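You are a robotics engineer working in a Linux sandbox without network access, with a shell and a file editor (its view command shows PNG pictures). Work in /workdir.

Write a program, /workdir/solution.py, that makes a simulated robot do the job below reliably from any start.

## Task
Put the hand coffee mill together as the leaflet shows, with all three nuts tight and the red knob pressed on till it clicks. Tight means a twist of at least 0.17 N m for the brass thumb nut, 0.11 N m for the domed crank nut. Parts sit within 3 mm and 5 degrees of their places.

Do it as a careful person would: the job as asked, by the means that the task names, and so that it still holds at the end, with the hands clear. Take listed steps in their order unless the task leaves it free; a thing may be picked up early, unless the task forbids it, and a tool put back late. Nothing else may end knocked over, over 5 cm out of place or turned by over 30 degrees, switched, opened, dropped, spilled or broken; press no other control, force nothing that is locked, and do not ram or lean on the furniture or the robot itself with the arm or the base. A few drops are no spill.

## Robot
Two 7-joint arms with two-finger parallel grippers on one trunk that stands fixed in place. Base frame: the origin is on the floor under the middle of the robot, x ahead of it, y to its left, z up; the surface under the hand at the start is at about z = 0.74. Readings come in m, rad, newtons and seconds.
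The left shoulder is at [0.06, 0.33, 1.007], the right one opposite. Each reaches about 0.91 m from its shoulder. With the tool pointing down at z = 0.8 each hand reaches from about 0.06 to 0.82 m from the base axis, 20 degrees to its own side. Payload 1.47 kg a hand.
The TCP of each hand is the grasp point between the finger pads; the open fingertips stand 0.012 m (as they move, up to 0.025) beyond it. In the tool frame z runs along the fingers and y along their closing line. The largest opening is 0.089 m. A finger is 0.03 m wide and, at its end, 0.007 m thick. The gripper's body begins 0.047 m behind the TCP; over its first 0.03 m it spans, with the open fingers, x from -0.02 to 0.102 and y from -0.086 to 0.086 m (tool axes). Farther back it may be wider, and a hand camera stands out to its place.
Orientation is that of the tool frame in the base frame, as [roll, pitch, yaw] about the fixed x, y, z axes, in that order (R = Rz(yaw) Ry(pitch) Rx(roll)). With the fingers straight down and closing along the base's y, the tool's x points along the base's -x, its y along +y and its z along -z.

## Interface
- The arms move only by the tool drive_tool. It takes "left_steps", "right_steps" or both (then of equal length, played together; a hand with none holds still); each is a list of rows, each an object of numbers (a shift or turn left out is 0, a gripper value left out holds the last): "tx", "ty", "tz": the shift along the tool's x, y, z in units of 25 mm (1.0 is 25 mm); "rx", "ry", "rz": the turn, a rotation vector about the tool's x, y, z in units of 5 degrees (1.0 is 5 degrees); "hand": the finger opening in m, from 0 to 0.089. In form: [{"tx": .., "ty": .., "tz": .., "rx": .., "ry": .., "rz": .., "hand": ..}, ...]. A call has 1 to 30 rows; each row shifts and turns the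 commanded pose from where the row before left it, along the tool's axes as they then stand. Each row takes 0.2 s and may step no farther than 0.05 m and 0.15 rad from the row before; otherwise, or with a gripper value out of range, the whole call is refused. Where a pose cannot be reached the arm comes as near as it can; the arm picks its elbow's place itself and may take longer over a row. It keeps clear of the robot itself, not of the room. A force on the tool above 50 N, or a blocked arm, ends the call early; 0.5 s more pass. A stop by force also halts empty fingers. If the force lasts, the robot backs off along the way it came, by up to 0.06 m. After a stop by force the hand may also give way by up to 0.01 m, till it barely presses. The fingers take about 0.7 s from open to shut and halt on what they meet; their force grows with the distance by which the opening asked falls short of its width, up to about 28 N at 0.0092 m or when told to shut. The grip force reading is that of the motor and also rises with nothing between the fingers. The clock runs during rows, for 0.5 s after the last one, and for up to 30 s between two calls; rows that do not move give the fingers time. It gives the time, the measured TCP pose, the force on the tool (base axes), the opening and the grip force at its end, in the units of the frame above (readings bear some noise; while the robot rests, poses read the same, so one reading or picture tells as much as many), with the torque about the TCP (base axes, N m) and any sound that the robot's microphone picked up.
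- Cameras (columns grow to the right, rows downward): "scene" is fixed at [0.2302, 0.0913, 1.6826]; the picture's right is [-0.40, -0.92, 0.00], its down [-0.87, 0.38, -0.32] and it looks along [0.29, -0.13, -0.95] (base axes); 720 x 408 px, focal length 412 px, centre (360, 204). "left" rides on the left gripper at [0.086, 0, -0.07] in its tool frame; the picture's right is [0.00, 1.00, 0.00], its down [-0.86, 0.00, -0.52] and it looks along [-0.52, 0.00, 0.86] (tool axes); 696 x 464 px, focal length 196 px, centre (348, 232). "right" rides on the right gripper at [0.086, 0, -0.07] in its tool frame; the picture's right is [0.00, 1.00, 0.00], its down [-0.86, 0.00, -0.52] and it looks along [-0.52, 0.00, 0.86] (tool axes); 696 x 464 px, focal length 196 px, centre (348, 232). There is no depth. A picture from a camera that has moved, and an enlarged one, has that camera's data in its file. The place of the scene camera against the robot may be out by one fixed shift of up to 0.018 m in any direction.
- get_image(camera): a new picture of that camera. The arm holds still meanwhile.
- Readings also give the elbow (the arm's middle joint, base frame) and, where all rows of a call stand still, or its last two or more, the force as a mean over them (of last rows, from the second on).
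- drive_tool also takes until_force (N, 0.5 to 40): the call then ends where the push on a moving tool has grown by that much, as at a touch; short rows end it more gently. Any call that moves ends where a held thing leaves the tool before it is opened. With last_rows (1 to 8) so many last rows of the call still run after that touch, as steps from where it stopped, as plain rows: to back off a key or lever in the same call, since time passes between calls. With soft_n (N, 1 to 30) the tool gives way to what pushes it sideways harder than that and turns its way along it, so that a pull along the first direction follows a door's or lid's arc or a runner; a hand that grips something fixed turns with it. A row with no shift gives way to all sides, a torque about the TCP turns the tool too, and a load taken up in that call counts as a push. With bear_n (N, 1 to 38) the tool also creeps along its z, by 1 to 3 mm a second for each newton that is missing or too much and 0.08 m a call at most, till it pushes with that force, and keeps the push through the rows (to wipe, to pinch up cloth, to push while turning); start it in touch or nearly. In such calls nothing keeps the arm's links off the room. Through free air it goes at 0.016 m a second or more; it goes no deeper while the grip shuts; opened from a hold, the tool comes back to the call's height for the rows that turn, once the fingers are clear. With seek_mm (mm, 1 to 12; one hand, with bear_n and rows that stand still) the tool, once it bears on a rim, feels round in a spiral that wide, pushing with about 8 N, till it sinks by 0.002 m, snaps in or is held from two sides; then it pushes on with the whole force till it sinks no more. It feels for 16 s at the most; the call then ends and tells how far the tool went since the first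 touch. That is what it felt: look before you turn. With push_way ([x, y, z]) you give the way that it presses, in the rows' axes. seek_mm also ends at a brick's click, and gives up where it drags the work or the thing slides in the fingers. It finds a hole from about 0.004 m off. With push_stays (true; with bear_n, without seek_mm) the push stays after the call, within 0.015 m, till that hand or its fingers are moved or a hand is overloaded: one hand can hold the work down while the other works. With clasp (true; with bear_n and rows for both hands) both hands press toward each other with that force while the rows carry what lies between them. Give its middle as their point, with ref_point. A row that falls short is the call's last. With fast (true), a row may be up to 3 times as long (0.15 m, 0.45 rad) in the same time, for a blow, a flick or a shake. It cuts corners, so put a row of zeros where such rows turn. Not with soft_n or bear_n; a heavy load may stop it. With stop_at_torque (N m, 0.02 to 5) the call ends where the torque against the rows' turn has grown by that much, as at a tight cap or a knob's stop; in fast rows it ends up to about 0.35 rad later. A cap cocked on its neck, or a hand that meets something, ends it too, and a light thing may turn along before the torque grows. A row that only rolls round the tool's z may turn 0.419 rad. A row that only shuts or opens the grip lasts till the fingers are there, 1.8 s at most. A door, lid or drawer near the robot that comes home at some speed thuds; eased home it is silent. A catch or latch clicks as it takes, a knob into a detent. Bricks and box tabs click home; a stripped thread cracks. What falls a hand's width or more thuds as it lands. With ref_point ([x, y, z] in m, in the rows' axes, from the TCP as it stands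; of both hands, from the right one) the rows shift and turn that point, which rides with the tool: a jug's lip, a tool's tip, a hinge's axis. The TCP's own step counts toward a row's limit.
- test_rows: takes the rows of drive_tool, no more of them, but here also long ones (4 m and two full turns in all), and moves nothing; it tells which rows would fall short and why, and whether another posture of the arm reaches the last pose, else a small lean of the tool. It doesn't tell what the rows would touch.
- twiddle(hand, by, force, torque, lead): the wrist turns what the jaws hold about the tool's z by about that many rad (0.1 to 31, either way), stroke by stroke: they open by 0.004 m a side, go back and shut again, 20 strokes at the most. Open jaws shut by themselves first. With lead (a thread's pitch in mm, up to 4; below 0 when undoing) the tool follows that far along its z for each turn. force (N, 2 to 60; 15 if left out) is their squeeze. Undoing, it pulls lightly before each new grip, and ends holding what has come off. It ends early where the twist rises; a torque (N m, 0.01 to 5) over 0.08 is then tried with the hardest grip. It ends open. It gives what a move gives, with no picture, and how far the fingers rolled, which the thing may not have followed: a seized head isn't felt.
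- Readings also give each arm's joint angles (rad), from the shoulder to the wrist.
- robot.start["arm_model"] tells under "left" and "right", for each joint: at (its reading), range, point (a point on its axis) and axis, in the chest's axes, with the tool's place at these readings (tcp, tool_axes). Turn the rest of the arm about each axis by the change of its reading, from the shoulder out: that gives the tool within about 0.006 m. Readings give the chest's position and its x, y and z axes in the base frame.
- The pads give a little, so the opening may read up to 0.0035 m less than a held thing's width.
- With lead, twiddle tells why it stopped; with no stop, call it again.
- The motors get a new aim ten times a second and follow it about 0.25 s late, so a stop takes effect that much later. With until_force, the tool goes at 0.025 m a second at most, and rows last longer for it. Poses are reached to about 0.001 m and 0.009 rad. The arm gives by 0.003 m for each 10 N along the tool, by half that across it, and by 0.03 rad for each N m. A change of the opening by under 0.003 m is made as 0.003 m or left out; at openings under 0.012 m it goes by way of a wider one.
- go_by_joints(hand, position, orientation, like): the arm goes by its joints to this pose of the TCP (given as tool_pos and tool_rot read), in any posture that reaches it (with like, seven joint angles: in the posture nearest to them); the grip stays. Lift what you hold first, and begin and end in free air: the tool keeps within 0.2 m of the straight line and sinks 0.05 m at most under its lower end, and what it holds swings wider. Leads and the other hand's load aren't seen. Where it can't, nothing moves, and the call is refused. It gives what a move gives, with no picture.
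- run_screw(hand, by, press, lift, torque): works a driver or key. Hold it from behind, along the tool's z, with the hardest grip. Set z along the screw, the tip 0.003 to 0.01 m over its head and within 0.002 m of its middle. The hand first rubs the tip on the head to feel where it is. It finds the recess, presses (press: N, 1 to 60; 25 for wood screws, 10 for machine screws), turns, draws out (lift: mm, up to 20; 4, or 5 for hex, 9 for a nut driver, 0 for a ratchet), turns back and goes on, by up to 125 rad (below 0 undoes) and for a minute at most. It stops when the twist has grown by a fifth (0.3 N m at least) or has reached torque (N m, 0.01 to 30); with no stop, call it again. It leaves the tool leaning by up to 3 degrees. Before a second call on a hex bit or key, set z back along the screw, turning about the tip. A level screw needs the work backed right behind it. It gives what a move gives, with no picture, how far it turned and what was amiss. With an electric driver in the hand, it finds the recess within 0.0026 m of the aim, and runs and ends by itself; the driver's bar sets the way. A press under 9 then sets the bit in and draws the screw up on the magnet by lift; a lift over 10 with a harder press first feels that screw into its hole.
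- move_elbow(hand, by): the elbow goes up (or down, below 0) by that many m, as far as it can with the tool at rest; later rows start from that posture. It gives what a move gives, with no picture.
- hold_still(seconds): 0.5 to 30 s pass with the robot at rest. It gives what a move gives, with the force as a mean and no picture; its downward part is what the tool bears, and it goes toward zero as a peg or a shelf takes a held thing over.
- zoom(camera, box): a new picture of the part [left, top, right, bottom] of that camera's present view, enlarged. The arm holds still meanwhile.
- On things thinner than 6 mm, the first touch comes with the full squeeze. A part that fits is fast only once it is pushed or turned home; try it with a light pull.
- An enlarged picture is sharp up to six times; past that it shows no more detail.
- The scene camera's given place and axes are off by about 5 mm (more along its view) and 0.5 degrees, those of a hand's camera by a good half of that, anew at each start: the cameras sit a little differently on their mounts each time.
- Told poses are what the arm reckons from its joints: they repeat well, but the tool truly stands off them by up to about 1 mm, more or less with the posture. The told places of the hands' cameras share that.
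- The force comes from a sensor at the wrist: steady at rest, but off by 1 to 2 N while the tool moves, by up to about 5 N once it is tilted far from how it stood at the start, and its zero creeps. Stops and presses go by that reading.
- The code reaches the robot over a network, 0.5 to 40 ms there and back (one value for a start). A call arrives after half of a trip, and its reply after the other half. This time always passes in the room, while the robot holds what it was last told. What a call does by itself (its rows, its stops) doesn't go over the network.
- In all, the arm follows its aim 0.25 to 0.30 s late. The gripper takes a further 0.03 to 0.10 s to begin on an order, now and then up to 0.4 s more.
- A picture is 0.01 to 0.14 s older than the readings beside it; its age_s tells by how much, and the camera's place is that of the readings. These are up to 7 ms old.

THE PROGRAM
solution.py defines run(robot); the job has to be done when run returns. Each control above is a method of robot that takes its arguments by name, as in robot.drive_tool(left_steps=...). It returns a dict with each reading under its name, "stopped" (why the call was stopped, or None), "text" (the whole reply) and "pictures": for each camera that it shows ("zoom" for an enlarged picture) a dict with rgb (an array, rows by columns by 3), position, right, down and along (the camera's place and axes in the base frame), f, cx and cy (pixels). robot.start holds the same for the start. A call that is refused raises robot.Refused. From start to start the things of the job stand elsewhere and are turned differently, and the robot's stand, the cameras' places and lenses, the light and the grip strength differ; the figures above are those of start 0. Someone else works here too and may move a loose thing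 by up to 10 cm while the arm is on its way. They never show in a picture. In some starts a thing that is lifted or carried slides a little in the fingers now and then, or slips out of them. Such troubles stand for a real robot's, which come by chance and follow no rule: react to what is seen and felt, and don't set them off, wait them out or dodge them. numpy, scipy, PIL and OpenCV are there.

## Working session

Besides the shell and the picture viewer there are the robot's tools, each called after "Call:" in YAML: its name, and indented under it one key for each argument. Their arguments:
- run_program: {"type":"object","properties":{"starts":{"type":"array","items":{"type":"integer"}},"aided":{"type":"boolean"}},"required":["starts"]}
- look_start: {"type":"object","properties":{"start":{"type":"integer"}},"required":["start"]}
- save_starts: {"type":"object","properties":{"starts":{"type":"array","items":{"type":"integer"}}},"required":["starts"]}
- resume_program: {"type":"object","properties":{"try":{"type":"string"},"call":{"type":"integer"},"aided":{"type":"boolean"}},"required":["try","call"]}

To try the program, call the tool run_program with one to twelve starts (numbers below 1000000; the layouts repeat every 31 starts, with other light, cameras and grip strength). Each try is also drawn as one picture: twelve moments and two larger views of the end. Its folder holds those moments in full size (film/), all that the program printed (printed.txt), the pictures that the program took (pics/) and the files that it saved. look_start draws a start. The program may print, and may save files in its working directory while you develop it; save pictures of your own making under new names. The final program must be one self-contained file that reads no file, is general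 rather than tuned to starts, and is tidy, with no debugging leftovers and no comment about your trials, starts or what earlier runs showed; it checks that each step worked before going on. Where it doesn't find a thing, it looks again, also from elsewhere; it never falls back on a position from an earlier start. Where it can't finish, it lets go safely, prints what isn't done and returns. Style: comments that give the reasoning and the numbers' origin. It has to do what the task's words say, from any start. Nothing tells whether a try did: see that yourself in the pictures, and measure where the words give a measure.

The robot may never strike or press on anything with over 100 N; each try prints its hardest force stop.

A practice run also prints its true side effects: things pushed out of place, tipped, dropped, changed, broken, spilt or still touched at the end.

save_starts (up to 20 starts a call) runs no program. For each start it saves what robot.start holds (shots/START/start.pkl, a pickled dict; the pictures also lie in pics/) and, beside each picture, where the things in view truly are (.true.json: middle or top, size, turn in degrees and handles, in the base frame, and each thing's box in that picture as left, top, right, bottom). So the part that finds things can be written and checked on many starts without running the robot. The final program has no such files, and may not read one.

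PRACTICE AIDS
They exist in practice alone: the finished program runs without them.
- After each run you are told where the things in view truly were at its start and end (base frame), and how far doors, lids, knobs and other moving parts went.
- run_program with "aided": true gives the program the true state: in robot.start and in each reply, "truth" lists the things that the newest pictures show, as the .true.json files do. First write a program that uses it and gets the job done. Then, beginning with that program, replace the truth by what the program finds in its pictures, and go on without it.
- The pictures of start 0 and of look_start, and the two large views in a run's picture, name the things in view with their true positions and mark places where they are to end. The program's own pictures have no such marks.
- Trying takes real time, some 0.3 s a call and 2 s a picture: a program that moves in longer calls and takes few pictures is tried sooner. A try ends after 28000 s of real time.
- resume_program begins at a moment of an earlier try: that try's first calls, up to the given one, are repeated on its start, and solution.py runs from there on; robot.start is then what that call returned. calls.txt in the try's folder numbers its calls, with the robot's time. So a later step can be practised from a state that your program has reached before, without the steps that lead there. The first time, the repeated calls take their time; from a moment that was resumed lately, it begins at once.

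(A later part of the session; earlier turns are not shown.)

```bash
cd /workdir/dev; cat p1_arm.py p2_vision.py
```

```text
"""Puts the hand coffee mill together in the order of its leaflet.

Lengths are in mm and angles in rad, in the base frame, unless a comment says otherwise.
The sizes of parts and hand were measured on enlarged, rectified camera pictures.
"""
import cv2
import numpy as np
from scipy.optimize import least_squares, linear_sum_assignment
from scipy.spatial.transform import Rotation

deg = np.radians
BENCH = 740.0                      # height of the bench top
UP = np.array([0.0, 0.0, 1.0])


class Trouble(Exception):
    """A step did not go as planned; the text says how."""


# ---------------------------------------------------------------- geometry

def spin(vector):
    """The rotation matrix of a rotation vector."""
    return Rotation.from_rotvec(vector).as_matrix()


def spin_of(matrix):
    """The rotation vector of a rotation matrix."""
    return Rotation.from_matrix(matrix).as_rotvec()


def yawed(angle):
    return spin(UP * angle)


def heading(angle):
    return np.array([np.cos(angle), np.sin(angle), 0.0])


def wrap(angle, period=2 * np.pi):
    return (angle + period / 2) % period - period / 2


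def unit(v):
    return v / np.maximum(np.linalg.norm(v, axis=-1, keepdims=True), 1e-9)


class Pose:
    """A place and an orientation; a @ b is b carried along with a."""

    def __init__(self, p, R=None):
        self.p = np.array(p, float)
        self.R = np.eye(3) if R is None else np.array(R, float)

    def __matmul__(self, other):
        return Pose(self.p + self.R @ other.p, self.R @ other.R)

    def __add__(self, shift):
        return Pose(self.p + shift, self.R)

    def __sub__(self, shift):
        return Pose(self.p - shift, self.R)

    def inverse(self):
        return Pose(-self.R.T @ self.p, self.R.T)

    def outward(self, points):
        return np.asarray(points) @ self.R.T + self.p

    def inward(self, points):
        return (points - self.p) @ self.R

    def turned(self, vector, about):
        R = spin(vector)
        return Pose(about + R @ (self.p - about), R @ self.R)

    @property
    def yaw(self):
        return np.arctan2(self.R[1, 0], self.R[0, 0])

    @property
    def tilt(self):
        return np.arccos(np.clip(self.R[2, 2], -1, 1))


def between(a, b, share):
    return Pose(a.p + share * (b.p - a.p), spin(share * spin_of(b.R @ a.R.T)) @ a.R)


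def attitude(azimuth, lean):
    """Tool axes with the fingers leaning from straight down toward `azimuth`.

    The camera is on the upper side, so a lean lifts it clear of the work, and the
    closing line stays level, so upright parts are gripped squarely at any lean.
    """
    return yawed(azimuth) @ spin([0, -lean, 0]) @ np.diag([1.0, -1.0, -1.0])


# ---------------------------------------------------------------- the arms

CAMERA_PITCH = deg(31.13)          # the hand camera looks this far back toward the fingers
CAMERA = Pose([86, 0, -70], np.array([[0, 1, 0],
                                      [-np.cos(CAMERA_PITCH), 0, -np.sin(CAMERA_PITCH)],
                                      [-np.sin(CAMERA_PITCH), 0, np.cos(CAMERA_PITCH)]]).T)
WIDE_OPEN = 88.7
ROW_TURN = 0.13                    # a little under the most that a row may turn


def tip_reach(width):
    """How far the fingertips stand beyond the TCP: they swing on links 54.7 mm long."""
    return 25 - 54.7 + np.sqrt(54.7 ** 2 - (width / 2 - 9.1) ** 2)


class Arm:
    """One arm: its latest readings, its kinematics and its plain moves."""

    def __init__(self, robot, side, start):
        self.robot, self.side = robot, side
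        self.sign = 1 if side == "left" else -1
        self.camera = CAMERA       # in the tool frame, until it is calibrated
        self.wood = None           # the tint that the mill's lid has in this camera
        self.load = self.held = None       # the part in the fingers, and its pose in the tool frame
        self.read(start)
        self.aim, self.idle_force = self.tool, self.force
        model, chest = start["arm_model"][side], np.array(start["chest position"])
        self.q0 = np.array(model["at"])
        self.limits = np.array(model["range"])
        self.points = (np.array(model["point"]) + chest) * 1000
        self.axes = unit(np.array(model["axis"]))
        self.tool0 = Pose((np.array(model["tcp"]) + chest) * 1000, self.tool.R)

    def read(self, reply):
        get = lambda name: np.array(reply[f"{self.side}_{name}"], float)
        self.tool = Pose(get("tool_pos") * 1000, Rotation.from_euler("xyz", get("tool_rot")).as_matrix())
        self.force, self.moment = get("contact_force"), get("moment")
        self.width, self.q = float(get("width")) * 1000, get("joint angles")
        self.stopped, self.text = reply.get("stopped"), reply.get("text", "")

    def forward(self, q):
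        """Tool places, tool axes, joint points and joint axes for rows of joint angles."""
        R, t = np.tile(np.eye(3), (len(q), 1, 1)), np.zeros((len(q), 3))
        points, axes = [], []
        for point, axis, angle in zip(self.points, self.axes, (q - self.q0).T):
            points.append(R @ point + t)
            axes.append(R @ axis)
            R = R @ spin(axis * angle[:, None])
            t = points[-1] - R @ point
        return R @ self.tool0.p + t, R @ self.tool0.R, np.stack(points, 1), np.stack(axes, 1)

    def solve(self, poses, q, rounds=40):
        """Joint angles for the poses, by damped least squares from the rows of q.

        The spare freedom keeps the elbow upright (third joint near zero). Also gives how
        well each posture serves: 0 if it misses its pose or is close to a joint's end or
        to full stretch, else the Jacobian's smallest singular value.
        """
        p, R = np.array([a.p for a in poses]), np.array([a.R for a in poses])
        q = np.array(q, float)
        for i in range(rounds + 1):
            p1, R1, points, axes = self.forward(q)
            error = np.c_[(p - p1) / 1000, 0.3 * spin_of(R @ R1.transpose(0, 2, 1))]
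            J = np.concatenate([np.cross(axes, p1[:, None] - points) / 1000, 0.3 * axes], 2)
            JJ = J.transpose(0, 2, 1) @ J
            if i == rounds:
                break
            late = i >= rounds - 6
            inverse = J @ np.linalg.inv(JJ + (1e-5 if late else 3e-4) * np.eye(6))
            bias = np.zeros_like(q)
            bias[:, 2] = 0 if late else -0.3 * q[:, 2]
            step = bias + np.einsum("nij,nj->ni", inverse, error - np.einsum("nij,ni->nj", J, bias))
            step *= np.minimum(1, 0.5 / np.maximum(np.abs(step).max(1, keepdims=True), 1e-9))
            q = np.clip(q + step, self.limits[:, 0], self.limits[:, 1])
        room = np.minimum(q - self.limits[:, 0], self.limits[:, 1] - q).min(1)
        good = (np.linalg.norm(error, axis=1) < 5e-4) & (room > 0.12) & (q[:, 3] > 0.6) & (np.abs(q[:, 2]) < 1)
        return q, good * np.sqrt(np.linalg.eigvalsh(JJ)[:, 0].clip(0))

    def postures(self, poses):
        """The best joint angles for each pose, tried from several postures of the wrist."""
        wrists = [(0, 0.8, 0), (0, 0.8, 2.3), (0, 0.8, -2.3), (1.2, 0.8, -1.2), (-1.2, 0.8, 1.2), (0, -0.7, 0)]
        seeds = []
        for pose in poses:
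            x, y, _ = pose.p - 200 * pose.R[:, 2] - self.points[0]
            seeds += [(-self.sign * np.arctan2(y, x), 0.3, 0, 1.8, *wrist) for wrist in wrists]
        q, merit = self.solve([pose for pose in poses for _ in wrists], seeds)
        rank = np.where(merit > 0, merit - 0.012 * np.abs(q[:, 4]) - 0.003 * np.abs(q[:, 6]), -1)
        best = rank.reshape(len(poses), -1).argmax(1) + len(wrists) * np.arange(len(poses))
        return q[best], merit[best]

    def drive(self, poses, hand=None, **options):
        """Leads the tool through the poses, one row each (units: 25 mm and 5 degrees)."""
        rows = []
        for last, pose in zip([self.aim] + poses, poses):
            step = last.inverse() @ pose
            values = np.r_[step.p / 25, spin_of(step.R) / deg(5)].round(6)
            rows.append(dict(zip(("tx", "ty", "tz", "rx", "ry", "rz"), map(float, values))))
        if hand is not None:
            rows[0]["hand"] = min(hand, WIDE_OPEN) / 1000
        self.read(self.robot.drive_tool(**{self.side + "_steps": rows}, **options))
        # Rows count from the commanded pose. A stop leaves that on the rows' way, as far as the tool got.
        if {"bear_n", "soft_n"} & set(options) or "is now the measured one" in self.text:
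            self.aim = self.tool
        elif self.stopped:
            way = [between(a, b, k) for a, b in zip([self.aim] + poses, poses) for k in np.linspace(0, 1, 21)]
            self.aim = min(way, key=lambda pose: np.linalg.norm(np.r_[pose.p - self.tool.p, 60 * (pose.R - self.tool.R).ravel()]))
        else:
            self.aim = poses[-1]
        # Some calls shift it unseen. The joints follow to 0.5 mm and 6 mrad, and give under a
        # push; any larger gap is taken to be such a shift.
        give = max(np.linalg.norm(self.force - self.idle_force) - 1.2, 0)
        shift, turn = self.tool.p - self.aim.p, spin_of(self.tool.R @ self.aim.R.T)
        shift -= shift.clip(-0.5 - give, 0.5 + give)
        turn -= turn.clip(-0.006 - 0.003 * give, 0.006 + 0.003 * give)
        self.aim = self.aim.turned(turn, self.aim.p) + shift
        self.check_load()

    def check_load(self):
        if self.load and self.width < 4:
            part, self.load = self.load, None
            part.pose, part.lost = self.tool @ self.held, True
            raise Trouble(f"the {part.kind.name} slipped out of the fingers")

    def follow(self, poses, **options):
        """Drives any number of rows; a stop ends them."""
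        for i in range(0, len(poses), 30):
            self.drive(poses[i:i + 30], **options)
            if self.stopped:
                break

    def move(self, goal, step=35.0, **options):
        """Goes straight to the goal in rows of at most `step`."""
        gap = self.aim.inverse() @ goal
        n = int(max(np.linalg.norm(gap.p) / step - 1e-6, np.linalg.norm(spin_of(gap.R)) / ROW_TURN)) + 1
        self.follow([between(self.aim, goal, k / n) for k in range(1, n + 1)], **options)

    def swing(self, goal, q):
        """Goes to the goal along the curve that turning all joints evenly to `q` gives, slower with a load.

        Such a curve keeps off the joints' ends, and as rows it is followed exactly.
        """
        p, R, _, _ = self.forward(np.linspace(self.q, q, 41))
        shifts = np.linalg.norm(np.diff(p, axis=0), axis=1) / (24 if self.load else 40)
        turns = np.linalg.norm(spin_of(R[1:] @ R[:-1].transpose(0, 2, 1)), axis=1) / ROW_TURN
        p, R, _, _ = self.forward(np.linspace(self.q, q, int(40 * max(*shifts, *turns)) + 2))
        self.follow([*map(Pose, p[1:-1], R[1:-1]), goal])
        self.idle_force = self.force
        if self.stopped or np.linalg.norm(self.tool.p - goal.p) > 5:
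            raise Trouble(f"the {self.side} arm did not get to {goal.p.round()}")

    def grip(self, width):
        self.drive([self.aim], hand=width)

    def picture(self, box):
        return View(self.robot.zoom(camera=self.side, box=box)["pictures"]["zoom"], self)

    def look(self, centre, radius):
        """An enlarged picture that holds a ball of this radius round `centre`."""
        x, y, z = (self.tool @ self.camera).inward(np.asarray(centre, float))
        half = int(np.clip(196 * radius * (x * x + y * y + z * z) / max(z, 20) ** 3, 39, 232))
        u = int(np.clip(348 + 196 * x / z, 1.5 * half, 696 - 1.5 * half))
        v = int(np.clip(232 + 196 * y / z, half, 464 - half))
        return self.picture([max(0, u - 3 * half // 2), v - half, min(696, u + 3 * half // 2), v + half])


# ---------------------------------------------------------------- pictures

def hand_blocks(width):
    """The hand as boxes (low corner, high corner) in the tool frame, fingers first."""
    h, tip = width / 2, tip_reach(width)
    finger = [((-15.5, h, tip - 18), (15.5, h + 7, tip + 1)),
              ((-15.5, h, tip - 38), (15.5, h + 12, tip - 18)),
              ((-19, h, -48), (19, h + 14, tip - 38))]
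    # The outer link runs slantwise from the finger's root to an elbow beside the body.
    ys, zs = np.linspace(h + 12, 50 + 0.42 * width, 5), np.r_[np.linspace(tip - 38, -37 - 0.3 * width, 5)[:-1], -80]
    finger += [((-14, ys[k] - 10, zs[k + 1]), (14, ys[k + 1], zs[k])) for k in range(4)]
    mirrored = [((a[0], -b[1], a[2]), (b[0], -a[1], b[2])) for a, b in finger]
    body = [((-31, -53, -90), (31, 53, -47)), ((-38, -50, -150), (38, 50, -90)),
            ((-72, -28, -128), (-38, 28, -78))]
    return np.array(finger + mirrored + body, float)


class View:
    """A picture of a hand camera, with the place of the hand as it was taken."""

    def __init__(self, picture, arm):
        self.rgb, self.f = picture["rgb"], picture["f"]
        self.centre = np.array([picture["cx"], picture["cy"]]) - 0.5     # pixel indices
        self.tool, self.width, self.eye, self.wood = arm.tool, arm.width, arm.tool @ arm.camera, arm.wood
        self.screens = []          # solids that hide what lies behind them
        # In the logarithm an edge is as strong in the arm's shadow as in full light.
        self.log = cv2.GaussianBlur(np.log(self.rgb.astype(np.float32) + 12), (0, 0), 0.9)

    def project(self, points, eye=None):
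        v = (eye or self.eye).inward(points)
        return self.centre + self.f * v[..., :2] / np.maximum(v[..., 2:], 1)

    def sample(self, uv, image=None):
        uv = uv.astype(np.float32)
        return cv2.remap(self.log if image is None else image, uv[..., 0], uv[..., 1],
                         cv2.INTER_LINEAR, borderMode=cv2.BORDER_REPLICATE)

    def shows(self, points):
        """Which points lie in the picture and not behind the hand."""
        uv = self.project(points)
        seen = ((uv > 4) & (uv < np.array(self.rgb.shape[1::-1]) - 5)).all(1)
        eye = self.tool.inward(self.eye.p)
        ray = self.tool.inward(points) - eye + 1e-6
        for low, high in hand_blocks(self.width + 1)[:-2]:
            a, b = (low - [1, 0, 0] - eye) / ray, (high + [1, 0, 1] - eye) / ray
            enter, leave = np.minimum(a, b).max(1), np.maximum(a, b).min(1)
            seen &= (enter > leave) | (enter > 1) | (leave < 0)
        for solid in self.screens:
            sight = self.eye.p + unit(points - self.eye.p)[:, None] * np.arange(60, 170, 3)[:, None]
            seen &= solid.distance(sight).min(1) > 1
        return seen

    def normals(self, points, tangents, eye=None):
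        """Pixels of edge points, and the unit normals of the edges there."""
        uv = self.project(points, eye)
        along = unit(self.project(points + 0.05 * tangents, eye) - uv)
        return uv, np.c_[-along[:, 1], along[:, 0]]

    def nearest_edges(self, uv, normals, reach, rising=False):
        """Offset (pixels) and strength of the best edge within `reach` along each normal."""
        steps = np.arange(-int(2 * reach) - 2, int(2 * reach) + 3) / 2
        cut = self.sample(uv[:, None] + steps[None, :, None] * normals[:, None])
        slope = cut[:, 2:] - cut[:, :-2]
        slope = slope.mean(2).clip(0) if rising else np.sqrt((slope ** 2).mean(2))
        peak = (slope[:, 1:-1] >= slope[:, :-2]) & (slope[:, 1:-1] > slope[:, 2:])
        # Near edges are preferred, so that a strong neighbour does not draw the model off.
        k = (np.sqrt(slope[:, 1:-1]) * peak * np.exp(-0.7 * (steps[2:-2] / reach) ** 2)).argmax(1)
        i = np.arange(len(uv))
        before, at, after = slope[i, k], slope[i, k + 1], slope[i, k + 2]
        shift = (0.25 * (before - after) / np.minimum(before - 2 * at + after, -1e-6)).clip(-0.5, 0.5)
        return steps[k + 2] + shift, at * peak[i, k]

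    def tint(self, points):
        """The median colour at the points, as logarithms: red to green, green to blue, brightness."""
        colours = self.sample(self.project(points)[None])[0]
        return np.median(np.c_[-np.diff(colours), colours.mean(1)], 0)


def edge_field(image, blur, floor):
    """The gradient with its angle doubled, so that it is the same for light-to-dark and dark-to-light.

    Its length tends to 1 for slopes above `floor` (per pixel).
    """
    smooth, mean = cv2.GaussianBlur(image, (0, 0), blur), np.full((1, 3), 1 / 3)
    gx, gy = cv2.Sobel(smooth, -1, 1, 0, scale=1 / 8), cv2.Sobel(smooth, -1, 0, 1, scale=1 / 8)
    a, b = cv2.transform(gx * gx - gy * gy, mean), cv2.transform(2 * gx * gy, mean)
    size = cv2.magnitude(a, b) + floor ** 2
    return a / size, b / size


def robust_step(J, residuals, weights, scale, pull, widths):
    """One Gauss-Newton step with Cauchy weights and a prior that pulls by `pull`."""
    w = weights / (1 + (residuals / scale) ** 2)
    prior = 1 / np.square(widths)
    return np.linalg.solve(J.T @ (J * w[:, None]) + np.diag(prior), J.T @ (w * residuals) + prior * pull)


# ---------------------------------------------------------------- camera calibration

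def finger_outline(width):
    """Points, tangents and outward directions on the edges that the hand shows its camera."""
    h, tip = width / 2, tip_reach(width)
    lines = [((15, h + 2.8, tip), (15, h + 6.2, tip), (0, 0, 1), 6),                # tip
             ((15, h + 7, tip - 1.5), (15, h + 7, tip - 15.5), (0, 1, 0), 12),      # back, thin part
             ((15, h + 11.55, tip - 20), (15, h + 11.55, tip - 32), (0, 1, 0), 12),  # back, thick part
             ((9, h, tip + 1.2), (-9, h, tip + 1.2), (0, -1, 0), 12),               # end of the pad
             ((-15.5, h, tip - 5), (-15.5, h, tip - 30), (0, -1, 0), 14)]           # far side of the pad
    if width < 60:
        lines.append(((15, h + 9, tip - 18), (15, h + 10.8, tip - 18), (0, 0, 1), 6))   # step in the back
    if width < 30:
        lines.append(((29.9, h + 4, -47), (29.9, h + 14, -47), (-1, 0, 0), 16))     # rim of the white body
    rows = [np.c_[np.linspace(a, b, n), np.tile(unit(np.subtract(b, a)), (n, 1)), np.tile(out, (n, 1))]
            for a, b, out, n in lines]
    rows = np.vstack(rows)
    rows = np.vstack([rows, rows * np.tile([1, -1, 1], 3)])
    return rows[:, :3], rows[:, 3:6], rows[:, 6:]


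def camera_from_fingers(views):
    """The camera's true pose in the tool frame, and the share of finger edges that agree.

    The mount is off by several mm, far more than the fits allow. The black fingers stand at
    known places in the tool frame, right where parts are held, so they make the best gauge.
    """
    outlines = [finger_outline(view.width) for view in views]
    mount = lambda x: Pose(CAMERA.p + CAMERA.R @ x[:3], CAMERA.R @ spin(x[3:]))

    # A first guess: the shift that puts dark just inside the outline and light just outside.
    shifts = np.mgrid[-9:9.1:0.6, -9:9.1:0.6, -12:12.1:2].reshape(3, -1).T
    score = np.zeros(len(shifts))
    for view, (points, _, out) in zip(views, outlines):
        grey = cv2.GaussianBlur(view.log.mean(2), (0, 0), 2)
        keep = points[:, 2] > -40
        light, dark = (view.sample(view.project(side[None] - (shifts @ CAMERA.R.T)[:, None], CAMERA), grey)
                       for side in ((points + 0.8 * out)[keep], (points - 0.8 * out)[keep]))
        score += (light - dark).clip(-0.3, 0.3).sum(1)
    x = np.r_[shifts[score.argmax()], 0, 0, 0]

    nudges = np.diag([0.01] * 3 + [1e-4] * 3)
    for reach in (10, 10, 7, 5, 4, 3, 3, 2, 2):
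        J, offsets, weights = [], [], []
        for view, (points, tangents, out) in zip(views, outlines):
            uv, n = view.normals(points, tangents, mount(x))
            n *= np.sign(((view.project(points + 0.1 * out, mount(x)) - uv) * n).sum(1))[:, None]
            offset, strength = view.nearest_edges(uv, n, reach, rising=True)
            J.append(np.array([((view.project(points, mount(x + d)) - uv) * n).sum(1) / d.sum() for d in nudges]).T)
            offsets.append(offset)
            weights.append(strength > 0.04)
        offsets, weights = np.concatenate(offsets), np.concatenate(weights)
        x += robust_step(np.vstack(J), offsets, weights, reach / 3, -x, [4, 4, 8, 0.01, 0.01, 0.01])
    return mount(x), np.mean(weights & (np.abs(offsets) < 0.8))


def camera_from_parallax(camera, tools, sights):
    """Refines a camera by where it saw the middle of the mill's lid from several tool poses.

    The fingers leave open a slide along the line of sight and a tilt about their tips.
    Gives the camera and the largest disagreement that remains.
    """
    tips = np.array([0, 0, 15.0])
    mount = lambda x: camera.turned(camera.R @ [x[0], x[1], 0], tips) + x[2] * unit(camera.p - tips)

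    def errors(x):
        places = np.array([(tool @ mount(x)).outward(sight) for tool, sight in zip(tools, sights)])
        return np.r_[(places - places.mean(0))[:, :2].ravel(), (places[:, 2] - BENCH - LID) / 2]

    best = least_squares(errors, np.zeros(3), loss="soft_l1", f_scale=0.4)
    return mount(best.x), np.abs(best.fun).max()


# ---------------------------------------------------------------- shapes and their fitting

class Turned:
    """A turned piece: a closed profile of (radius, height) about an upright axis at `at`.

    `rims` are the corners whose circles show as edges; `flanks` are the corners from which a
    straight side runs to the next corner and shows as an outline.
    """

    def __init__(self, profile, rims, flanks=(), at=(0, 0, 0)):
        self.profile, self.rims, self.flanks = np.array(profile, float), rims, flanks
        self.at = np.array(at, float)
        self.low = self.profile[:, 1].min()
        cells = np.round((self.profile - [0, self.low]) * 10).astype(np.int32)
        solid = np.zeros(cells.max(0)[::-1] + 4, np.uint8)
        cv2.fillPoly(solid, [cells + [0, 1]], 1)
        self.solid = cv2.erode(solid, np.ones((3, 3), np.uint8)) > 0      # cells of 0.1 mm

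    def holds(self, points):
        d = points - self.at
        i = np.round((d[..., 2] - self.low) * 10 + 1).astype(int).clip(0, self.solid.shape[0] - 1)
        j = np.round(np.hypot(d[..., 0], d[..., 1]) * 10).astype(int).clip(0, self.solid.shape[1] - 1)
        return self.solid[i, j]

    def edges(self, eye):
        eye = eye - self.at
        points, tangents = [np.zeros((0, 3))], [np.zeros((0, 3))]
        for r, z in self.profile[list(self.rims)]:
            a = np.linspace(0, 2 * np.pi, int(np.clip(5 * r, 24, 90)), endpoint=False)
            points.append(np.c_[r * np.cos(a), r * np.sin(a), np.full_like(a, z)])
            tangents.append(np.c_[-np.sin(a), np.cos(a), np.zeros_like(a)])
        for k in self.flanks:
            (r0, z0), (r1, z1) = self.profile[k], self.profile[k + 1]
            # The outline lies where the surface's normal is square to the line of sight.
            cosine = (r0 + (eye[2] - z0) * (r1 - r0) / (z1 - z0)) / max(np.hypot(*eye[:2]), 1e-6)
            if abs(cosine) < 0.9:
                for a in np.arctan2(eye[1], eye[0]) + np.arccos(cosine) * np.array([1, -1]):
                    ends = r0 * heading(a) + z0 * UP, r1 * heading(a) + z1 * UP
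                    line = np.linspace(*ends, int(np.clip(abs(z1 - z0), 6, 30)))[1:-1]
                    points.append(line)
                    tangents.append(np.tile(unit(ends[1] - ends[0]), (len(line), 1)))
        return np.vstack(points) + self.at, np.vstack(tangents)


class Block:
    """A box-shaped piece that hides what lies behind or in it."""

    def __init__(self, low, high):
        self.low, self.high = np.array(low) + 0.15, np.array(high) - 0.15

    def holds(self, points):
        return ((points > self.low) & (points < self.high)).all(-1)

    def edges(self, eye):
        return np.zeros((0, 3)), np.zeros((0, 3))


class Lines:
    """Straight edges, each given by its two ends."""

    def __init__(self, *lines):
        runs = [np.linspace(a, b, int(np.clip(np.linalg.norm(np.subtract(a, b)) / 2, 6, 30)))[1:-1] for a, b in lines]
        self.points = np.vstack(runs)
        self.tangents = np.vstack([np.tile(unit(run[-1] - run[0]), (len(run), 1)) for run in runs])

    def holds(self, points):
        return np.zeros(points.shape[:-1], bool)

    def edges(self, eye):
        return self.points, self.tangents


class Moved:
    """A piece of another shape, at that shape's pose."""

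    def __init__(self, piece, pose):
        self.piece, self.pose = piece, pose

    def holds(self, points):
        return self.piece.holds(self.pose.inward(points))

    def edges(self, eye):
        points, tangents = self.piece.edges(self.pose.inward(eye))
        return self.pose.outward(points), tangents @ self.pose.R.T


def visible_edges(shape, eye):
    """The edge points of a shape (a list of pieces) that an eye sees, all in the shape's frame."""
    points, tangents = map(np.vstack, zip(*(piece.edges(eye) for piece in shape)))
    sight = points[:, None] + unit(eye - points)[:, None] * np.geomspace(0.6, 130, 70)[:, None]
    free = ~np.any([piece.holds(sight).any(1) for piece in shape], 0)
    return points[free], tangents[free]


def edges_in(view, shape, pose):
    points, tangents = visible_edges(shape, pose.inward(view.eye.p))
    points, tangents = pose.outward(points), tangents @ pose.R.T
    seen = view.shows(points)
    return points[seen], tangents[seen]


def slide_search(view, shape, poses, axes, reach):
    """Scores and poses, best first: each pose shifted along two axes to where its edges match best."""
    pitch = max(0.3, reach / 16)
    blur = max(0.7 * pitch * view.f / view.eye.inward(poses[0].p)[2], 0.8)        # pixels
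    field = np.dstack(edge_field(view.log, blur, 0.03 / blur))
    ticks = np.arange(-reach, reach + 1e-6, pitch)
    shifts = np.stack(np.meshgrid(ticks, ticks), -1).reshape(-1, 2) @ axes
    results = [(0.0, poses[0])]
    for pose in poses:
        points, tangents = edges_in(view, shape, pose)
        if len(points) >= 12:
            every = len(points) // 150 + 1
            _, n = view.normals(points[::every], tangents[::every])
            doubled = np.c_[n[:, 0] ** 2 - n[:, 1] ** 2, 2 * n[:, 0] * n[:, 1]]
            score = (view.sample(view.project(points[::every] + shifts[:, None]), field) * doubled).sum(2).mean(1)
            score -= 0.03 * np.linalg.norm(shifts, axis=1) / reach
            results.append((score.max(), pose + shifts[score.argmax()]))
    return sorted(results, key=lambda result: -result[0])


def fit(views, shape, pose, widths, search=0.0, frame=np.eye(3), pivot=(0, 0, 0), first=1.2):
    """The pose that lays the shape's edges on those in the pictures, and the share that agree.

    `widths` tells how far the pose may be off: three shifts along and three turns about the
    columns of `frame`, the turns round the shape's point `pivot`. With `search`, the shifts
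    along the first two columns are tried out that far to begin with.
    """
    if search:
        pose = slide_search(views[-1], shape, [pose], frame.T[:2], search)[0][1]
    widths, moved, support = np.maximum(widths, 1e-6), np.zeros(6), 0.0
    for reach in np.r_[first, first, np.geomspace(first, 0.3, 6), 0.3]:
        about = pose.outward(np.array(pivot, float))
        J, offsets, weights = [], [], []
        for view in views:
            points, tangents = edges_in(view, shape, pose)
            if len(points) < 12:
                continue
            scale = view.f / view.eye.inward(points)[:, 2].mean()
            uv, n = view.normals(points, tangents)
            offset, strength = view.nearest_edges(uv, n, max(reach * scale, 1.5))
            motions = [np.tile(axis, (len(points), 1)) for axis in frame.T]
            motions += [np.cross(axis, points - about) for axis in frame.T]
            J.append(np.array([((view.project(points + 1e-3 * m) - uv) * n).sum(1) for m in motions]).T * 1e3 / scale)
            offsets.append(offset / scale)
            weights.append(np.clip(strength / 0.02 - 0.5, 0, 1))
        if not J:
            return pose, 0.0
        J, offsets, weights = np.vstack(J), np.concatenate(offsets), np.concatenate(weights)
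        # Neighbouring points share their errors, so all together count as good to 0.04 mm.
        x = robust_step(J, offsets, weights / (0.04 ** 2 * len(offsets) / 2), reach / 2.5, -moved, widths)
        moved += x
        pose = pose.turned(frame @ x[3:], about) + frame @ x[:3]
        support = np.mean(weights * (np.abs(offsets) < max(0.2, 0.8 / scale)))
    return pose, support
```

```bash
cd /workdir/dev; cat p3_parts.py p4_room.py p5_find.py
```

```text
# ---------------------------------------------------------------- the mill and its parts
# Each shape has its origin at the middle of its underside, standing as it is fitted. The mill's
# frame is on the bench under the middle of its pocket, x away from the robot.

PLATE, LID, HALF_BOX = 11.5, 85.0, 63.0      # top of the iron plate, top and half width of the box
POCKET_DEPTH, SPINDLE_FOOT = 12.0, 56.0
CRANK_SEAT, HEXAGON_TOP, SPINDLE_TIP = 159.5, 170.0, 184.0
STUDS = np.array([[-49.4, 49.4, 0], [49.4, -49.4, 0]])
STUD_TOP, EAR, EAR_SPAN = 103.0, 6.5, 69.8
CRANK_LENGTH = 80.0


def stud(at):
    return Turned([(0, LID), (3, LID), (2.8, STUD_TOP - 2), (2.05, STUD_TOP), (0, STUD_TOP)], [3], [1], at)


def square(half, z, cut=4):
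    a = half - cut
    return [((s * half, -a, z), (s * half, a, z)) for s in (1, -1)] + [((-a, s * half, z), (a, s * half, z)) for s in (1, -1)]


BOX = [Lines(*square(HALF_BOX, LID - 0.5)), Block((-63, -63, 0), (63, 63, 54)),
       Turned([(22.55, LID - 0.5), (22.55, LID - 12), (17.5, LID - 12), (17.5, 54), (60, 54), (60, LID - 0.5)], [0]),
       *map(stud, STUDS)]
RING = [Turned([(15.55, 0), (21.95, 0), (21.95, 23.4), (21.4, 24), (17.9, 24)], [0, 2, 4])]
SPINDLE = [Turned([(0, 0), (14.2, 0), (14.2, 18), (7, 42), (6.05, 42), (6.05, 103), (5.4, 103), (5.4, 114), (3.8, 114),
                   (3.8, 125), (3, 128), (0, 128)], [2, 3, 5, 10], [2, 4, 8])]
REST = [Turned([(0, 0), (30, 0), (30, 12), (22, 12), (22, 26), (15, 26), (15, 12), (0, 12)], [2, 4, 5])]
HOPPER = [Turned([(23, 0), (29.85, 0), (29.85, 49.5), (26.35, 50)], [2, 3], [1]),
          Turned([(8.42, 40), (12.45, 40), (12.45, 49.7), (8.42, 49.7)], [2, 3]),
          Lines(*[((s * 32, t * 10.1, EAR), (s * 68, t * 10.1, EAR)) for s in (1, -1) for t in (1, -1)]),
          *[Turned([(4, 0), (10.1, 0), (10.1, EAR), (4, EAR)], [3], at=(s * EAR_SPAN, 0, 0)) for s in (1, -1)]]
THUMB_NUT = [Turned([(3.2, 0), (8, 0), (8, 8), (12.2, 8), (12.2, 18.2), (11.6, 19), (3.35, 19)], [3, 4, 6], [3])]
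BUSH = [Turned([(6.35, 0), (8, 0), (8, 8.5), (12, 8.5), (12, 22), (11, 23), (6.35, 23)], [3, 4, 6], [3])]
COVER = [Turned([(12.6, 1.5), (13.5, 0), (29.85, 0), (29.85, 10), (29, 11), (13.5, 11), (12.6, 10)], [0, 3, 6], [2])]
COLLAR = [Turned([(6.25, 0), (15.55, 0), (15.55, 9.7), (7.3, 10), (6.25, 9.2)], [0, 1, 2, 3])]
DOMED_NUT = [Turned([(0, 0), (9, 0), (9, 5), (12.1, 5), (12.1, 17.5), (7.4, 23), (0, 23)], [3, 4, 5], [3])]
KNOB = [Turned([(3, 0), (9, 0), (9, 17), (14, 22), (14, 33), (9, 38), (0, 38), (0, 16), (3, 16)],
               [1, 3, 4, 5], [1, 2, 3, 4])]
# The crank's origin is under its hexagonal hole; its x runs toward the knob's pin.
HEXAGON = [6.45 * heading(k * np.pi / 3) + 10 * UP for k in range(7)]
CRANK_HUB = [Turned([(5.6, 0), (12.45, 0), (12.45, 10), (5.6, 10)], [1, 2]), Lines(*zip(HEXAGON, HEXAGON[1:]))]
CRANK_ARM = [Turned([(0, 0), (9.55, 0), (9.55, 10), (3, 10), (3, 26), (2, 27), (0, 27)], [1, 2, 5], [3], (CRANK_LENGTH, 0, 0)),
             Block((9, -6, 3), (CRANK_LENGTH, 6, 10.3)),
             Lines(*[((13, s * 6, 10), (CRANK_LENGTH - 9, s * 6, 10)) for s in (1, -1)])]
# The drawer's origin is where tray and front meet; its x runs the way that it slides in.
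TRAY, TRAY_HALF, TRAY_HIGH = 86.0, 27.5, 31.0
DRAWER = [Block((-8, -32.5, 0), (0, 32.5, 39)),
          Lines(*[((3, s * y, TRAY_HIGH), (TRAY - 3, s * y, TRAY_HIGH)) for s in (1, -1) for y in (TRAY_HALF, 24)],
                *[((x, -24, TRAY_HIGH), (x, 24, TRAY_HIGH)) for x in (TRAY, TRAY - 3.5)],
                *[((x, -31, 38.5), (x, 31, 38.5)) for x in (0, -8)],
                *[((-8, s * 32.5, 38.5), (0, s * 32.5, 38.5)) for s in (1, -1)])]


# ---------------------------------------------------------------- room for the hands

class Solid:
    """Room to keep out of: a box between two corners, or the upright cylinder that fills it."""

    def __init__(self, low, high, rounded=False, frame=Pose([0, 0, 0])):
        self.half, self.pose = np.subtract(high, low) / 2, frame @ Pose(np.add(high, low) / 2)
        self.rounded = rounded

    def at(self, frame):
        return Solid(-self.half, self.half, self.rounded, frame @ self.pose)

    def distance(self, points):
        d = np.abs(self.pose.inward(points))
        if self.rounded:
            d = np.stack([np.hypot(d[..., 0], d[..., 1]), d[..., 2]], -1) - self.half[1:]
        else:
            d = d - self.half
        return np.linalg.norm(d.clip(0), axis=-1) + d.max(-1).clip(None, 0)

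    def skin(self, spacing=10):
        """Points all over the surface."""
        ticks = [np.linspace(-h, h, int(2 * h / spacing) + 2) for h in self.half]
        points = np.stack(np.meshgrid(*ticks), -1).reshape(-1, 3)
        points = points[(np.abs(points) > self.half - 1e-6).any(1)]
        if self.rounded:
            points[:, :2] = unit(points[:, :2]) * np.abs(points[:, :2]).max(1, keepdims=True)
        return self.pose.outward(points)


def post(radius, top, x=0.0, y=0.0):
    return Solid((x - radius, y - radius, 0), (x + radius, y + radius, top), rounded=True)


# The fittings of the workplace, in the mill's frame.
LEAFLETS = Pose([122, 0, 0], spin([0, deg(31), 0]))       # they lean back from a line behind the mill
FITTINGS = [*[Solid((0, a, 0), (170, b, 310), frame=LEAFLETS) for a, b in ((-800, -319), (-191, 226), (312, 760))],
            post(76, 24, -135, -360),                                                   # tower stand
            *[post(8, 235, x, y) for x, y in ((-77, -360), (-163, -311), (-163, -410))],    # and its rods
            post(36, 14, 17, -367), *[post(24, 14, x, y) for x, y in ((66, -367), (-7, -326), (-7, -408))],
            Solid((-400, -800, 0), (110, -450, 180)),                                   # its loose parts
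            *[post(23, 13, x, 284) for x in (-171, -95, -19)], post(28, 10, 65, 279),   # valve handwheels, seal
            Solid((-230, 330, 0), (110, 760, 65))]                                      # valve manifold
MILL_HULL = [Solid((-94, -76, 0), (74, 76, PLATE)), Solid((-63, -63, 0), (63, 63, LID)),
             *[post(3, STUD_TOP, x, y) for x, y, _ in STUDS]]


def hand_solids(width):
    """The hand with its camera, in the tool frame."""
    return [Solid(*block) for block in hand_blocks(width)] + [Solid((31, -25, -100), (103, 25, -47))]


def hand_points(width):
    """Points on the hand, and the margin that each needs: least at the tips, which are known best."""
    points = np.vstack([solid.skin() for solid in hand_solids(width)])
    return points, np.interp(points[:, 2], [-90, -47, 5], [8, 3, 0])


LINK = 58.0                        # radius of balls that enclose the arm's links


def link_points(arm, q):
    """Middles of such balls from the shoulder to the hand, for rows of joint angles."""
    p, R, joints, _ = arm.forward(q)
    chain = np.concatenate([joints[:, [1, 2, 3, 4, 6]], (p - 175 * R[:, :, 2])[:, None]], 1)
    share = np.linspace(0, 1, 7)[:, None]
    return (chain[:, :-1, None] * (1 - share) + chain[:, 1:, None] * share).reshape(len(q), -1, 3)


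def clearance(arm, q, width, solids, load=None):
    """How far the arm, its hand and its load (points in the tool frame) stay from the solids.

    The bench counts only where it is touched, since the fingertips work just above it.
    """
    p, R, _, _ = arm.forward(q)
    points, margins = hand_points(width)
    if load is not None:
        points, margins = np.vstack([points, load]), np.r_[margins, np.zeros(len(load))]
    hand, links = points @ R.transpose(0, 2, 1) + p[:, None], link_points(arm, q)
    low = np.minimum((hand[..., 2] - margins).min(1), links[..., 2].min(1) - LINK) - BENCH
    room = np.where(low < -0.5, low, 40.0)
    for solid in solids:
        room = np.minimum(room, solid.distance(links).min(1) - LINK)
        near = solid.distance(p - 50 * R[:, :, 2]) < 170
        if near.any():
            room[near] = np.minimum(room[near], (solid.distance(hand[near]) - margins).min(1))
    return room


def rate(arm, poses, width, solids, way):
    """The cost (infinite where it cannot be done) and the joint angles of working at each tool pose.

    The tool comes in a straight line from the pose shifted by `way`.
    """
    q, merit = arm.postures(poses)
    q_out, merit_out = arm.solve([pose + way for pose in poses], q, rounds=16)
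    merit = np.minimum(merit, merit_out)
    room = np.where(merit > 0.03, 40.0, 0)
    for share in (0, 0.15, 0.4, 1):
        left = room > 1
        if left.any():
            room[left] = np.minimum(room[left], clearance(arm, (q + share * (q_out - q))[left], width, solids))
    # Little room and a posture near a singular one both count against a pose.
    cost = 12 / room.clip(1, 25) + 0.1 / merit.clip(0.03, 0.09) + 0.15 * np.abs(q[:, 4]) + 0.1 * np.abs(q[:, 6])
    return np.where(room > 1, cost, np.inf), q_out


# ---------------------------------------------------------------- kinds of parts and how they are held

class Kind:
    """A kind of part: its shape, the room that it takes, and how the fingers may hold it.

    They close to `width` on the upright line through `spot`, and their tips reach down to the
    height `floor`, all in the part's frame. `bearings` are the directions that the tool may
    have there, and `folds` is the number of turned positions that look and serve alike.
    `tilts` (degrees) are those at which it may come to rest after a fall.
    """

    def __init__(self, name, shape, tint, hull, width=0, floor=0, spot=(0, 0), bite=(-5, 5), bearings=(0,), folds=48,
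                 tilts=(0, 25, 60, 90, 135, 179), tilt_axis=(0, -1, 0)):
        self.name, self.shape, self.tint, self.hull, self.width, self.floor = name, shape, tint, hull, width, floor
        self.spot, self.bite, self.bearings, self.folds = spot, bite, deg(bearings), folds
        self.skin = np.vstack([solid.skin() for solid in hull])
        low, high = self.skin.min(0), self.skin.max(0)
        self.middle, self.top = (low + high) / 2, high[2]
        self.radius = np.linalg.norm(self.skin - self.middle, axis=1).max()
        points = np.random.default_rng(0).uniform(low, high, (5000, 3))
        self.flesh = points[np.any([piece.holds(points) for piece in shape], 0)][:200]     # where its colour shows
        self.opening = width + 10
        self.stances = [self.resting(spin(deg(tilt) * np.array(tilt_axis))) for tilt in tilts]

    def resting(self, R):
        """The pose with these axes that touches the bench, with the middle above the origin."""
        return Pose([*-(R @ self.middle)[:2], BENCH - (self.skin @ R[2]).min()], R)

    def hold(self, bearing, lean, upside_down=False):
        """The tool's pose in the part's frame. The line runs `bite` = (across, back) from the pad's tip."""
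        R, tip = attitude(bearing, lean), tip_reach(self.width)
        corners = [(R @ [x, 0, tip + 1])[2] for x in (-15.5, 15.5)]
        across = np.copysign(self.bite[0], self.bite[0] * np.sin(2 * lean))
        p = np.array([*self.spot, 0]) - R @ [across, 0, tip - self.bite[1]]
        p[2] = self.top - 1.5 - max(corners) if upside_down else self.floor - min(corners)
        return Pose(p, R)

    def alike(self, pose):
        """The poses that look the same. A lying part has only one that keeps the closing line level."""
        folds = self.folds if abs(pose.R[2, 2]) > 0.85 else 1
        return [pose @ Pose([0, 0, 0], yawed(2 * np.pi * k / folds)) for k in range(folds)]


# Tints are taken against the mill's wooden lid, which cancels the light's and the camera's cast.
WOOD, BRASS, RED, BLUE = (0, 0, 0), (-0.07, 0.6, 0), (0.72, -0.3, -0.1), (-0.7, -0.83, 0.1)
WHITE, STEEL, IRON, PALE_WOOD = (-0.32, -0.32, 0.9), (-0.31, -0.25, 0.35), (-0.31, -0.35, -0.3), (-0.12, -0.05, 0.5)

# Floors: 1.5 clears the bench; ring and bush sink into their seats by 12 and 8.5; the spindle is
# held by its shaft, and the hopper above the studs that come up through its ears.
drawer = Kind("drawer", DRAWER, WOOD, [Solid((0, -28, 0), (TRAY, 28, TRAY_HIGH)), Solid((-8, -33, 0), (0, 33, 39)),
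                                       Solid((-26, -8, 11), (-8, 8, 28))],
              65, 6, spot=(-4, 0), bite=(0, 12), bearings=(0, 180), folds=1, tilts=(0, 179))
ring = Kind("ring burr", RING, STEEL, [post(22, 24)], 44, 13.5)
spindle = Kind("spindle", SPINDLE, STEEL, [post(14, 42), post(6, 128)], 12, 58, bite=(3, 8), tilts=(0, 95))
hopper = Kind("hopper", HOPPER, BLUE, [post(30, 50), Solid((-81, -10, 0), (81, 10, EAR))],
              59.6, 27, bite=(0, 6), bearings=range(0, 180, 15), folds=2, tilts=(0, 90, 179), tilt_axis=(1, 0, 0))
thumb_nut = Kind("thumb nut", THUMB_NUT, BRASS, [post(12.1, 19)], 24.2, 4)
bush = Kind("bush", BUSH, WHITE, [post(12, 23)], 24, 10)
cover = Kind("cover", COVER, WOOD, [post(30, 11)], 60, 1.5, tilts=(0, 25, 90))
collar = Kind("collar", COLLAR, BRASS, [post(16, 10)], 31.6, 1.5, tilts=(0, 25, 90))
crank = Kind("crank", CRANK_HUB + CRANK_ARM, IRON, [post(12.4, 10), Solid((0, -6, 0), (CRANK_LENGTH, 6, 10)),
                                                    post(9.6, 10, CRANK_LENGTH), post(3, 27, CRANK_LENGTH)],
             24.8, 1.5, bearings=(-30, -15, 0, 15, 30, 150, 165, 180, 195, 210), folds=1, tilts=(0, -168))
domed_nut = Kind("domed nut", DOMED_NUT, BRASS, [post(12.1, 23)], 24.2, 3)
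knob = Kind("knob", KNOB, RED, [post(14, 38)], 28, 12, bite=(0, 8), tilts=(90, 0, 135, 179))      # it is laid out on its side
rest = Kind("spindle's rest", REST, PALE_WOOD, [post(30, 12), post(22, 26)])


class Part:
    """A thing on the bench. If it is `lost`, its pose only tells where to begin looking for it."""

    def __init__(self, kind, pose, lost=False):
        self.kind, self.pose, self.lost = kind, pose, lost
        self.seat = None           # its pose in the mill's frame, once it is fitted

    @property
    def middle(self):
        return self.pose.outward(self.kind.middle)

    @property
    def lying(self):
        return self.pose.tilt > 0.55

    def holds(self, lean):
        """Tool poses in the part's frame for taking it as it stands or lies."""
        if not self.lying:
            return [self.kind.hold(bearing, lean) for bearing in self.kind.bearings]
        x, y, _ = -np.sign(lean) * self.pose.R[2]                  # the fingers must point down
        tool = self.pose @ self.kind.hold(np.arctan2(y, x), lean, upside_down=self.pose.tilt > 2.6)
        ground = max(BENCH, self.pose.outward(self.kind.skin)[:, 2].min())
        low = tool.outward([[x, 0, tip_reach(self.kind.width) + 1] for x in (-15.5, 15.5)])[:, 2].min()
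        return [self.pose.inverse() @ (tool + max(ground + 1.5 - low, 0) * UP)]

    def solids(self):
        return [] if self.lost else [solid.at(self.pose) for solid in self.kind.hull]


# ---------------------------------------------------------------- finding things on the bench

class Chart:
    """A picture taken from above, laid flat at any height, in which shapes are sought by their edges."""

    def __init__(self, view, around=None):
        self.view, self.fields = view, {}
        h, w = view.rgb.shape[:2]
        rays = np.c_[(np.array([[0, 0], [w, 0], [0, h], [w, h]]) - view.centre) / view.f, np.ones(4)] @ view.eye.R.T
        corners = view.eye.p + rays * (BENCH - view.eye.p[2]) / np.minimum(rays[:, 2:], -0.5)
        if around is not None:
            corners = around + [[-150], [150]]
        self.low, self.high = corners.min(0)[:2], corners.max(0)[:2]

    def field(self, z, pitch):
        """The edge field of the level plane at height z: columns along x, rows along y."""
        if (z, pitch) not in self.fields:
            view = self.view
            lens = np.array([[view.f, 0, view.centre[0]], [0, view.f, view.centre[1]], [0, 0, 1]])
            warp = lens @ view.eye.R.T @ np.array([[pitch, 0, 0], [0, pitch, 0], [*self.low, z] - view.eye.p]).T
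            flat = cv2.warpPerspective(view.log, warp, ((self.high - self.low) / pitch).astype(int),
                                       flags=cv2.INTER_LINEAR | cv2.WARP_INVERSE_MAP, borderMode=cv2.BORDER_REPLICATE)
            self.fields[z, pitch] = edge_field(flat, 0.7, 0.05)
        return self.fields[z, pitch]

    def matches(self, kind, stance, turns):
        """Scores and poses, best first, where the kind's edges match; `stance` is turned by up to `turns`."""
        points, tangents = visible_edges(kind.shape, stance.inward(stance.outward(kind.middle) + 400 * UP))
        points, tangents = stance.outward(points), tangents @ stance.R.T
        keep = np.flatnonzero(np.abs(tangents[:, 2]) < 0.7)
        keep = keep[::len(keep) // 80 + 1]
        points, slopes = points[keep], np.arctan2(tangents[keep, 1], tangents[keep, 0])
        pitch = 2.0 if kind.radius > 45 else 1.1
        radius = np.hypot(*points[:, :2].T).max() / pitch
        rim = int(radius) + 2
        w, h = ((self.high - self.low) / pitch).astype(int) - 2 * rim
        best, best_yaw = np.zeros((2, h, w), np.float32)
        for yaw in np.arange(-turns, turns + 1e-6, 1.6 / radius):       # the outermost edge moves by 1.6 cells a step
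            cells = np.round((points @ yawed(yaw).T)[:, :2] / pitch).astype(int) + rim
            score = np.zeros_like(best)
            for (i, j), z, angle in zip(cells, points[:, 2], 2 * (slopes + yaw) + np.pi):
                for channel, weight in zip(self.field(3 * round(z / 3), pitch), (np.cos(angle), np.sin(angle))):
                    cv2.scaleAdd(channel[j:j + h, i:i + w], weight / len(points), score, score)
            best_yaw[score > best] = yaw
            best = np.maximum(best, score)
        peaks = np.argwhere((best == cv2.dilate(best, np.ones((7, 7)))) & (best > 0.2))
        for j, i in sorted(peaks, key=lambda peak: -best[tuple(peak)]):
            yield best[j, i], Pose([*(self.low + (np.array([i, j]) + rim) * pitch), 0], yawed(best_yaw[j, i])) @ stance

    def sightings(self, kind, stance, free):
        """Score (0 to 1), kind and pose for the likeliest places of a kind, among those that `free` allows.

        A place counts by its edge match, by its colour, and by how much of the shape fits there.
        """
        turns = np.pi / kind.folds if kind.folds <= 2 else np.pi * (abs(stance.R[2, 2]) < 0.7)
        found = []
        for match, pose in self.matches(kind, stance, turns):
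            middle = pose.outward(kind.middle)
            colour = likeness(self.view, kind, pose) if free(middle) else 0
            if colour > 0.3:
                tries = [pose, pose.turned(np.pi * UP, middle)] if turns > 3 else [pose]     # the ends may be swapped
                pose, support = max((fit([self.view], kind.shape, pose, [3, 3, 0, 0, 0, 0.1 * (turns > 0)], first=2.5,
                                         pivot=kind.middle) for pose in tries), key=lambda result: result[1])
                found.append((colour * np.sqrt(match * support), kind, pose))
            if len(found) == 5 or found and match < 0.7 * found[0][0]:
                break
        return found


def likeness(view, kind, pose):
    """How well the colour at this pose suits the kind, from 0 to 1. Shadows make brightness a weak sign."""
    points = pose.outward(kind.flesh)
    seen = view.shows(points)
    if seen.mean() < 0.6:
        return 0.0
    return np.exp(-np.square((view.tint(points[seen]) - view.wood - kind.tint) / [0.25, 0.3, 1.1]).sum())


def assign(sightings, kinds):
    """The poses of the wanted kinds (None where one is not seen), such that no place is used twice."""
    places, table = [], []
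    for score, kind, pose in sightings:
        middle = pose.outward(kind.middle)[:2]
        k = next((k for k, place in enumerate(places) if np.linalg.norm(place - middle) < 15), len(places))
        if k == len(places):
            places.append(middle)
            table.append({})
        table[k][kind] = max(table[k].get(kind, (0, None)), (score, pose), key=lambda entry: entry[0])
    scores = np.array([[row.get(kind, (0,))[0] for row in table] for kind in kinds]).reshape(len(kinds), -1)
    poses = [None] * len(kinds)
    for i, k in zip(*linear_sum_assignment(-scores)):
        if scores[i, k] > 0.33:
            poses[i] = table[k][kinds[i]][1]
        log("found", kinds[i].name, table[k].get(kinds[i], (0, Pose([0, 0, 0])))[1].p, np.sort(scores[i])[::-1][:3], scores[i, k])  # DEV
    return poses
```

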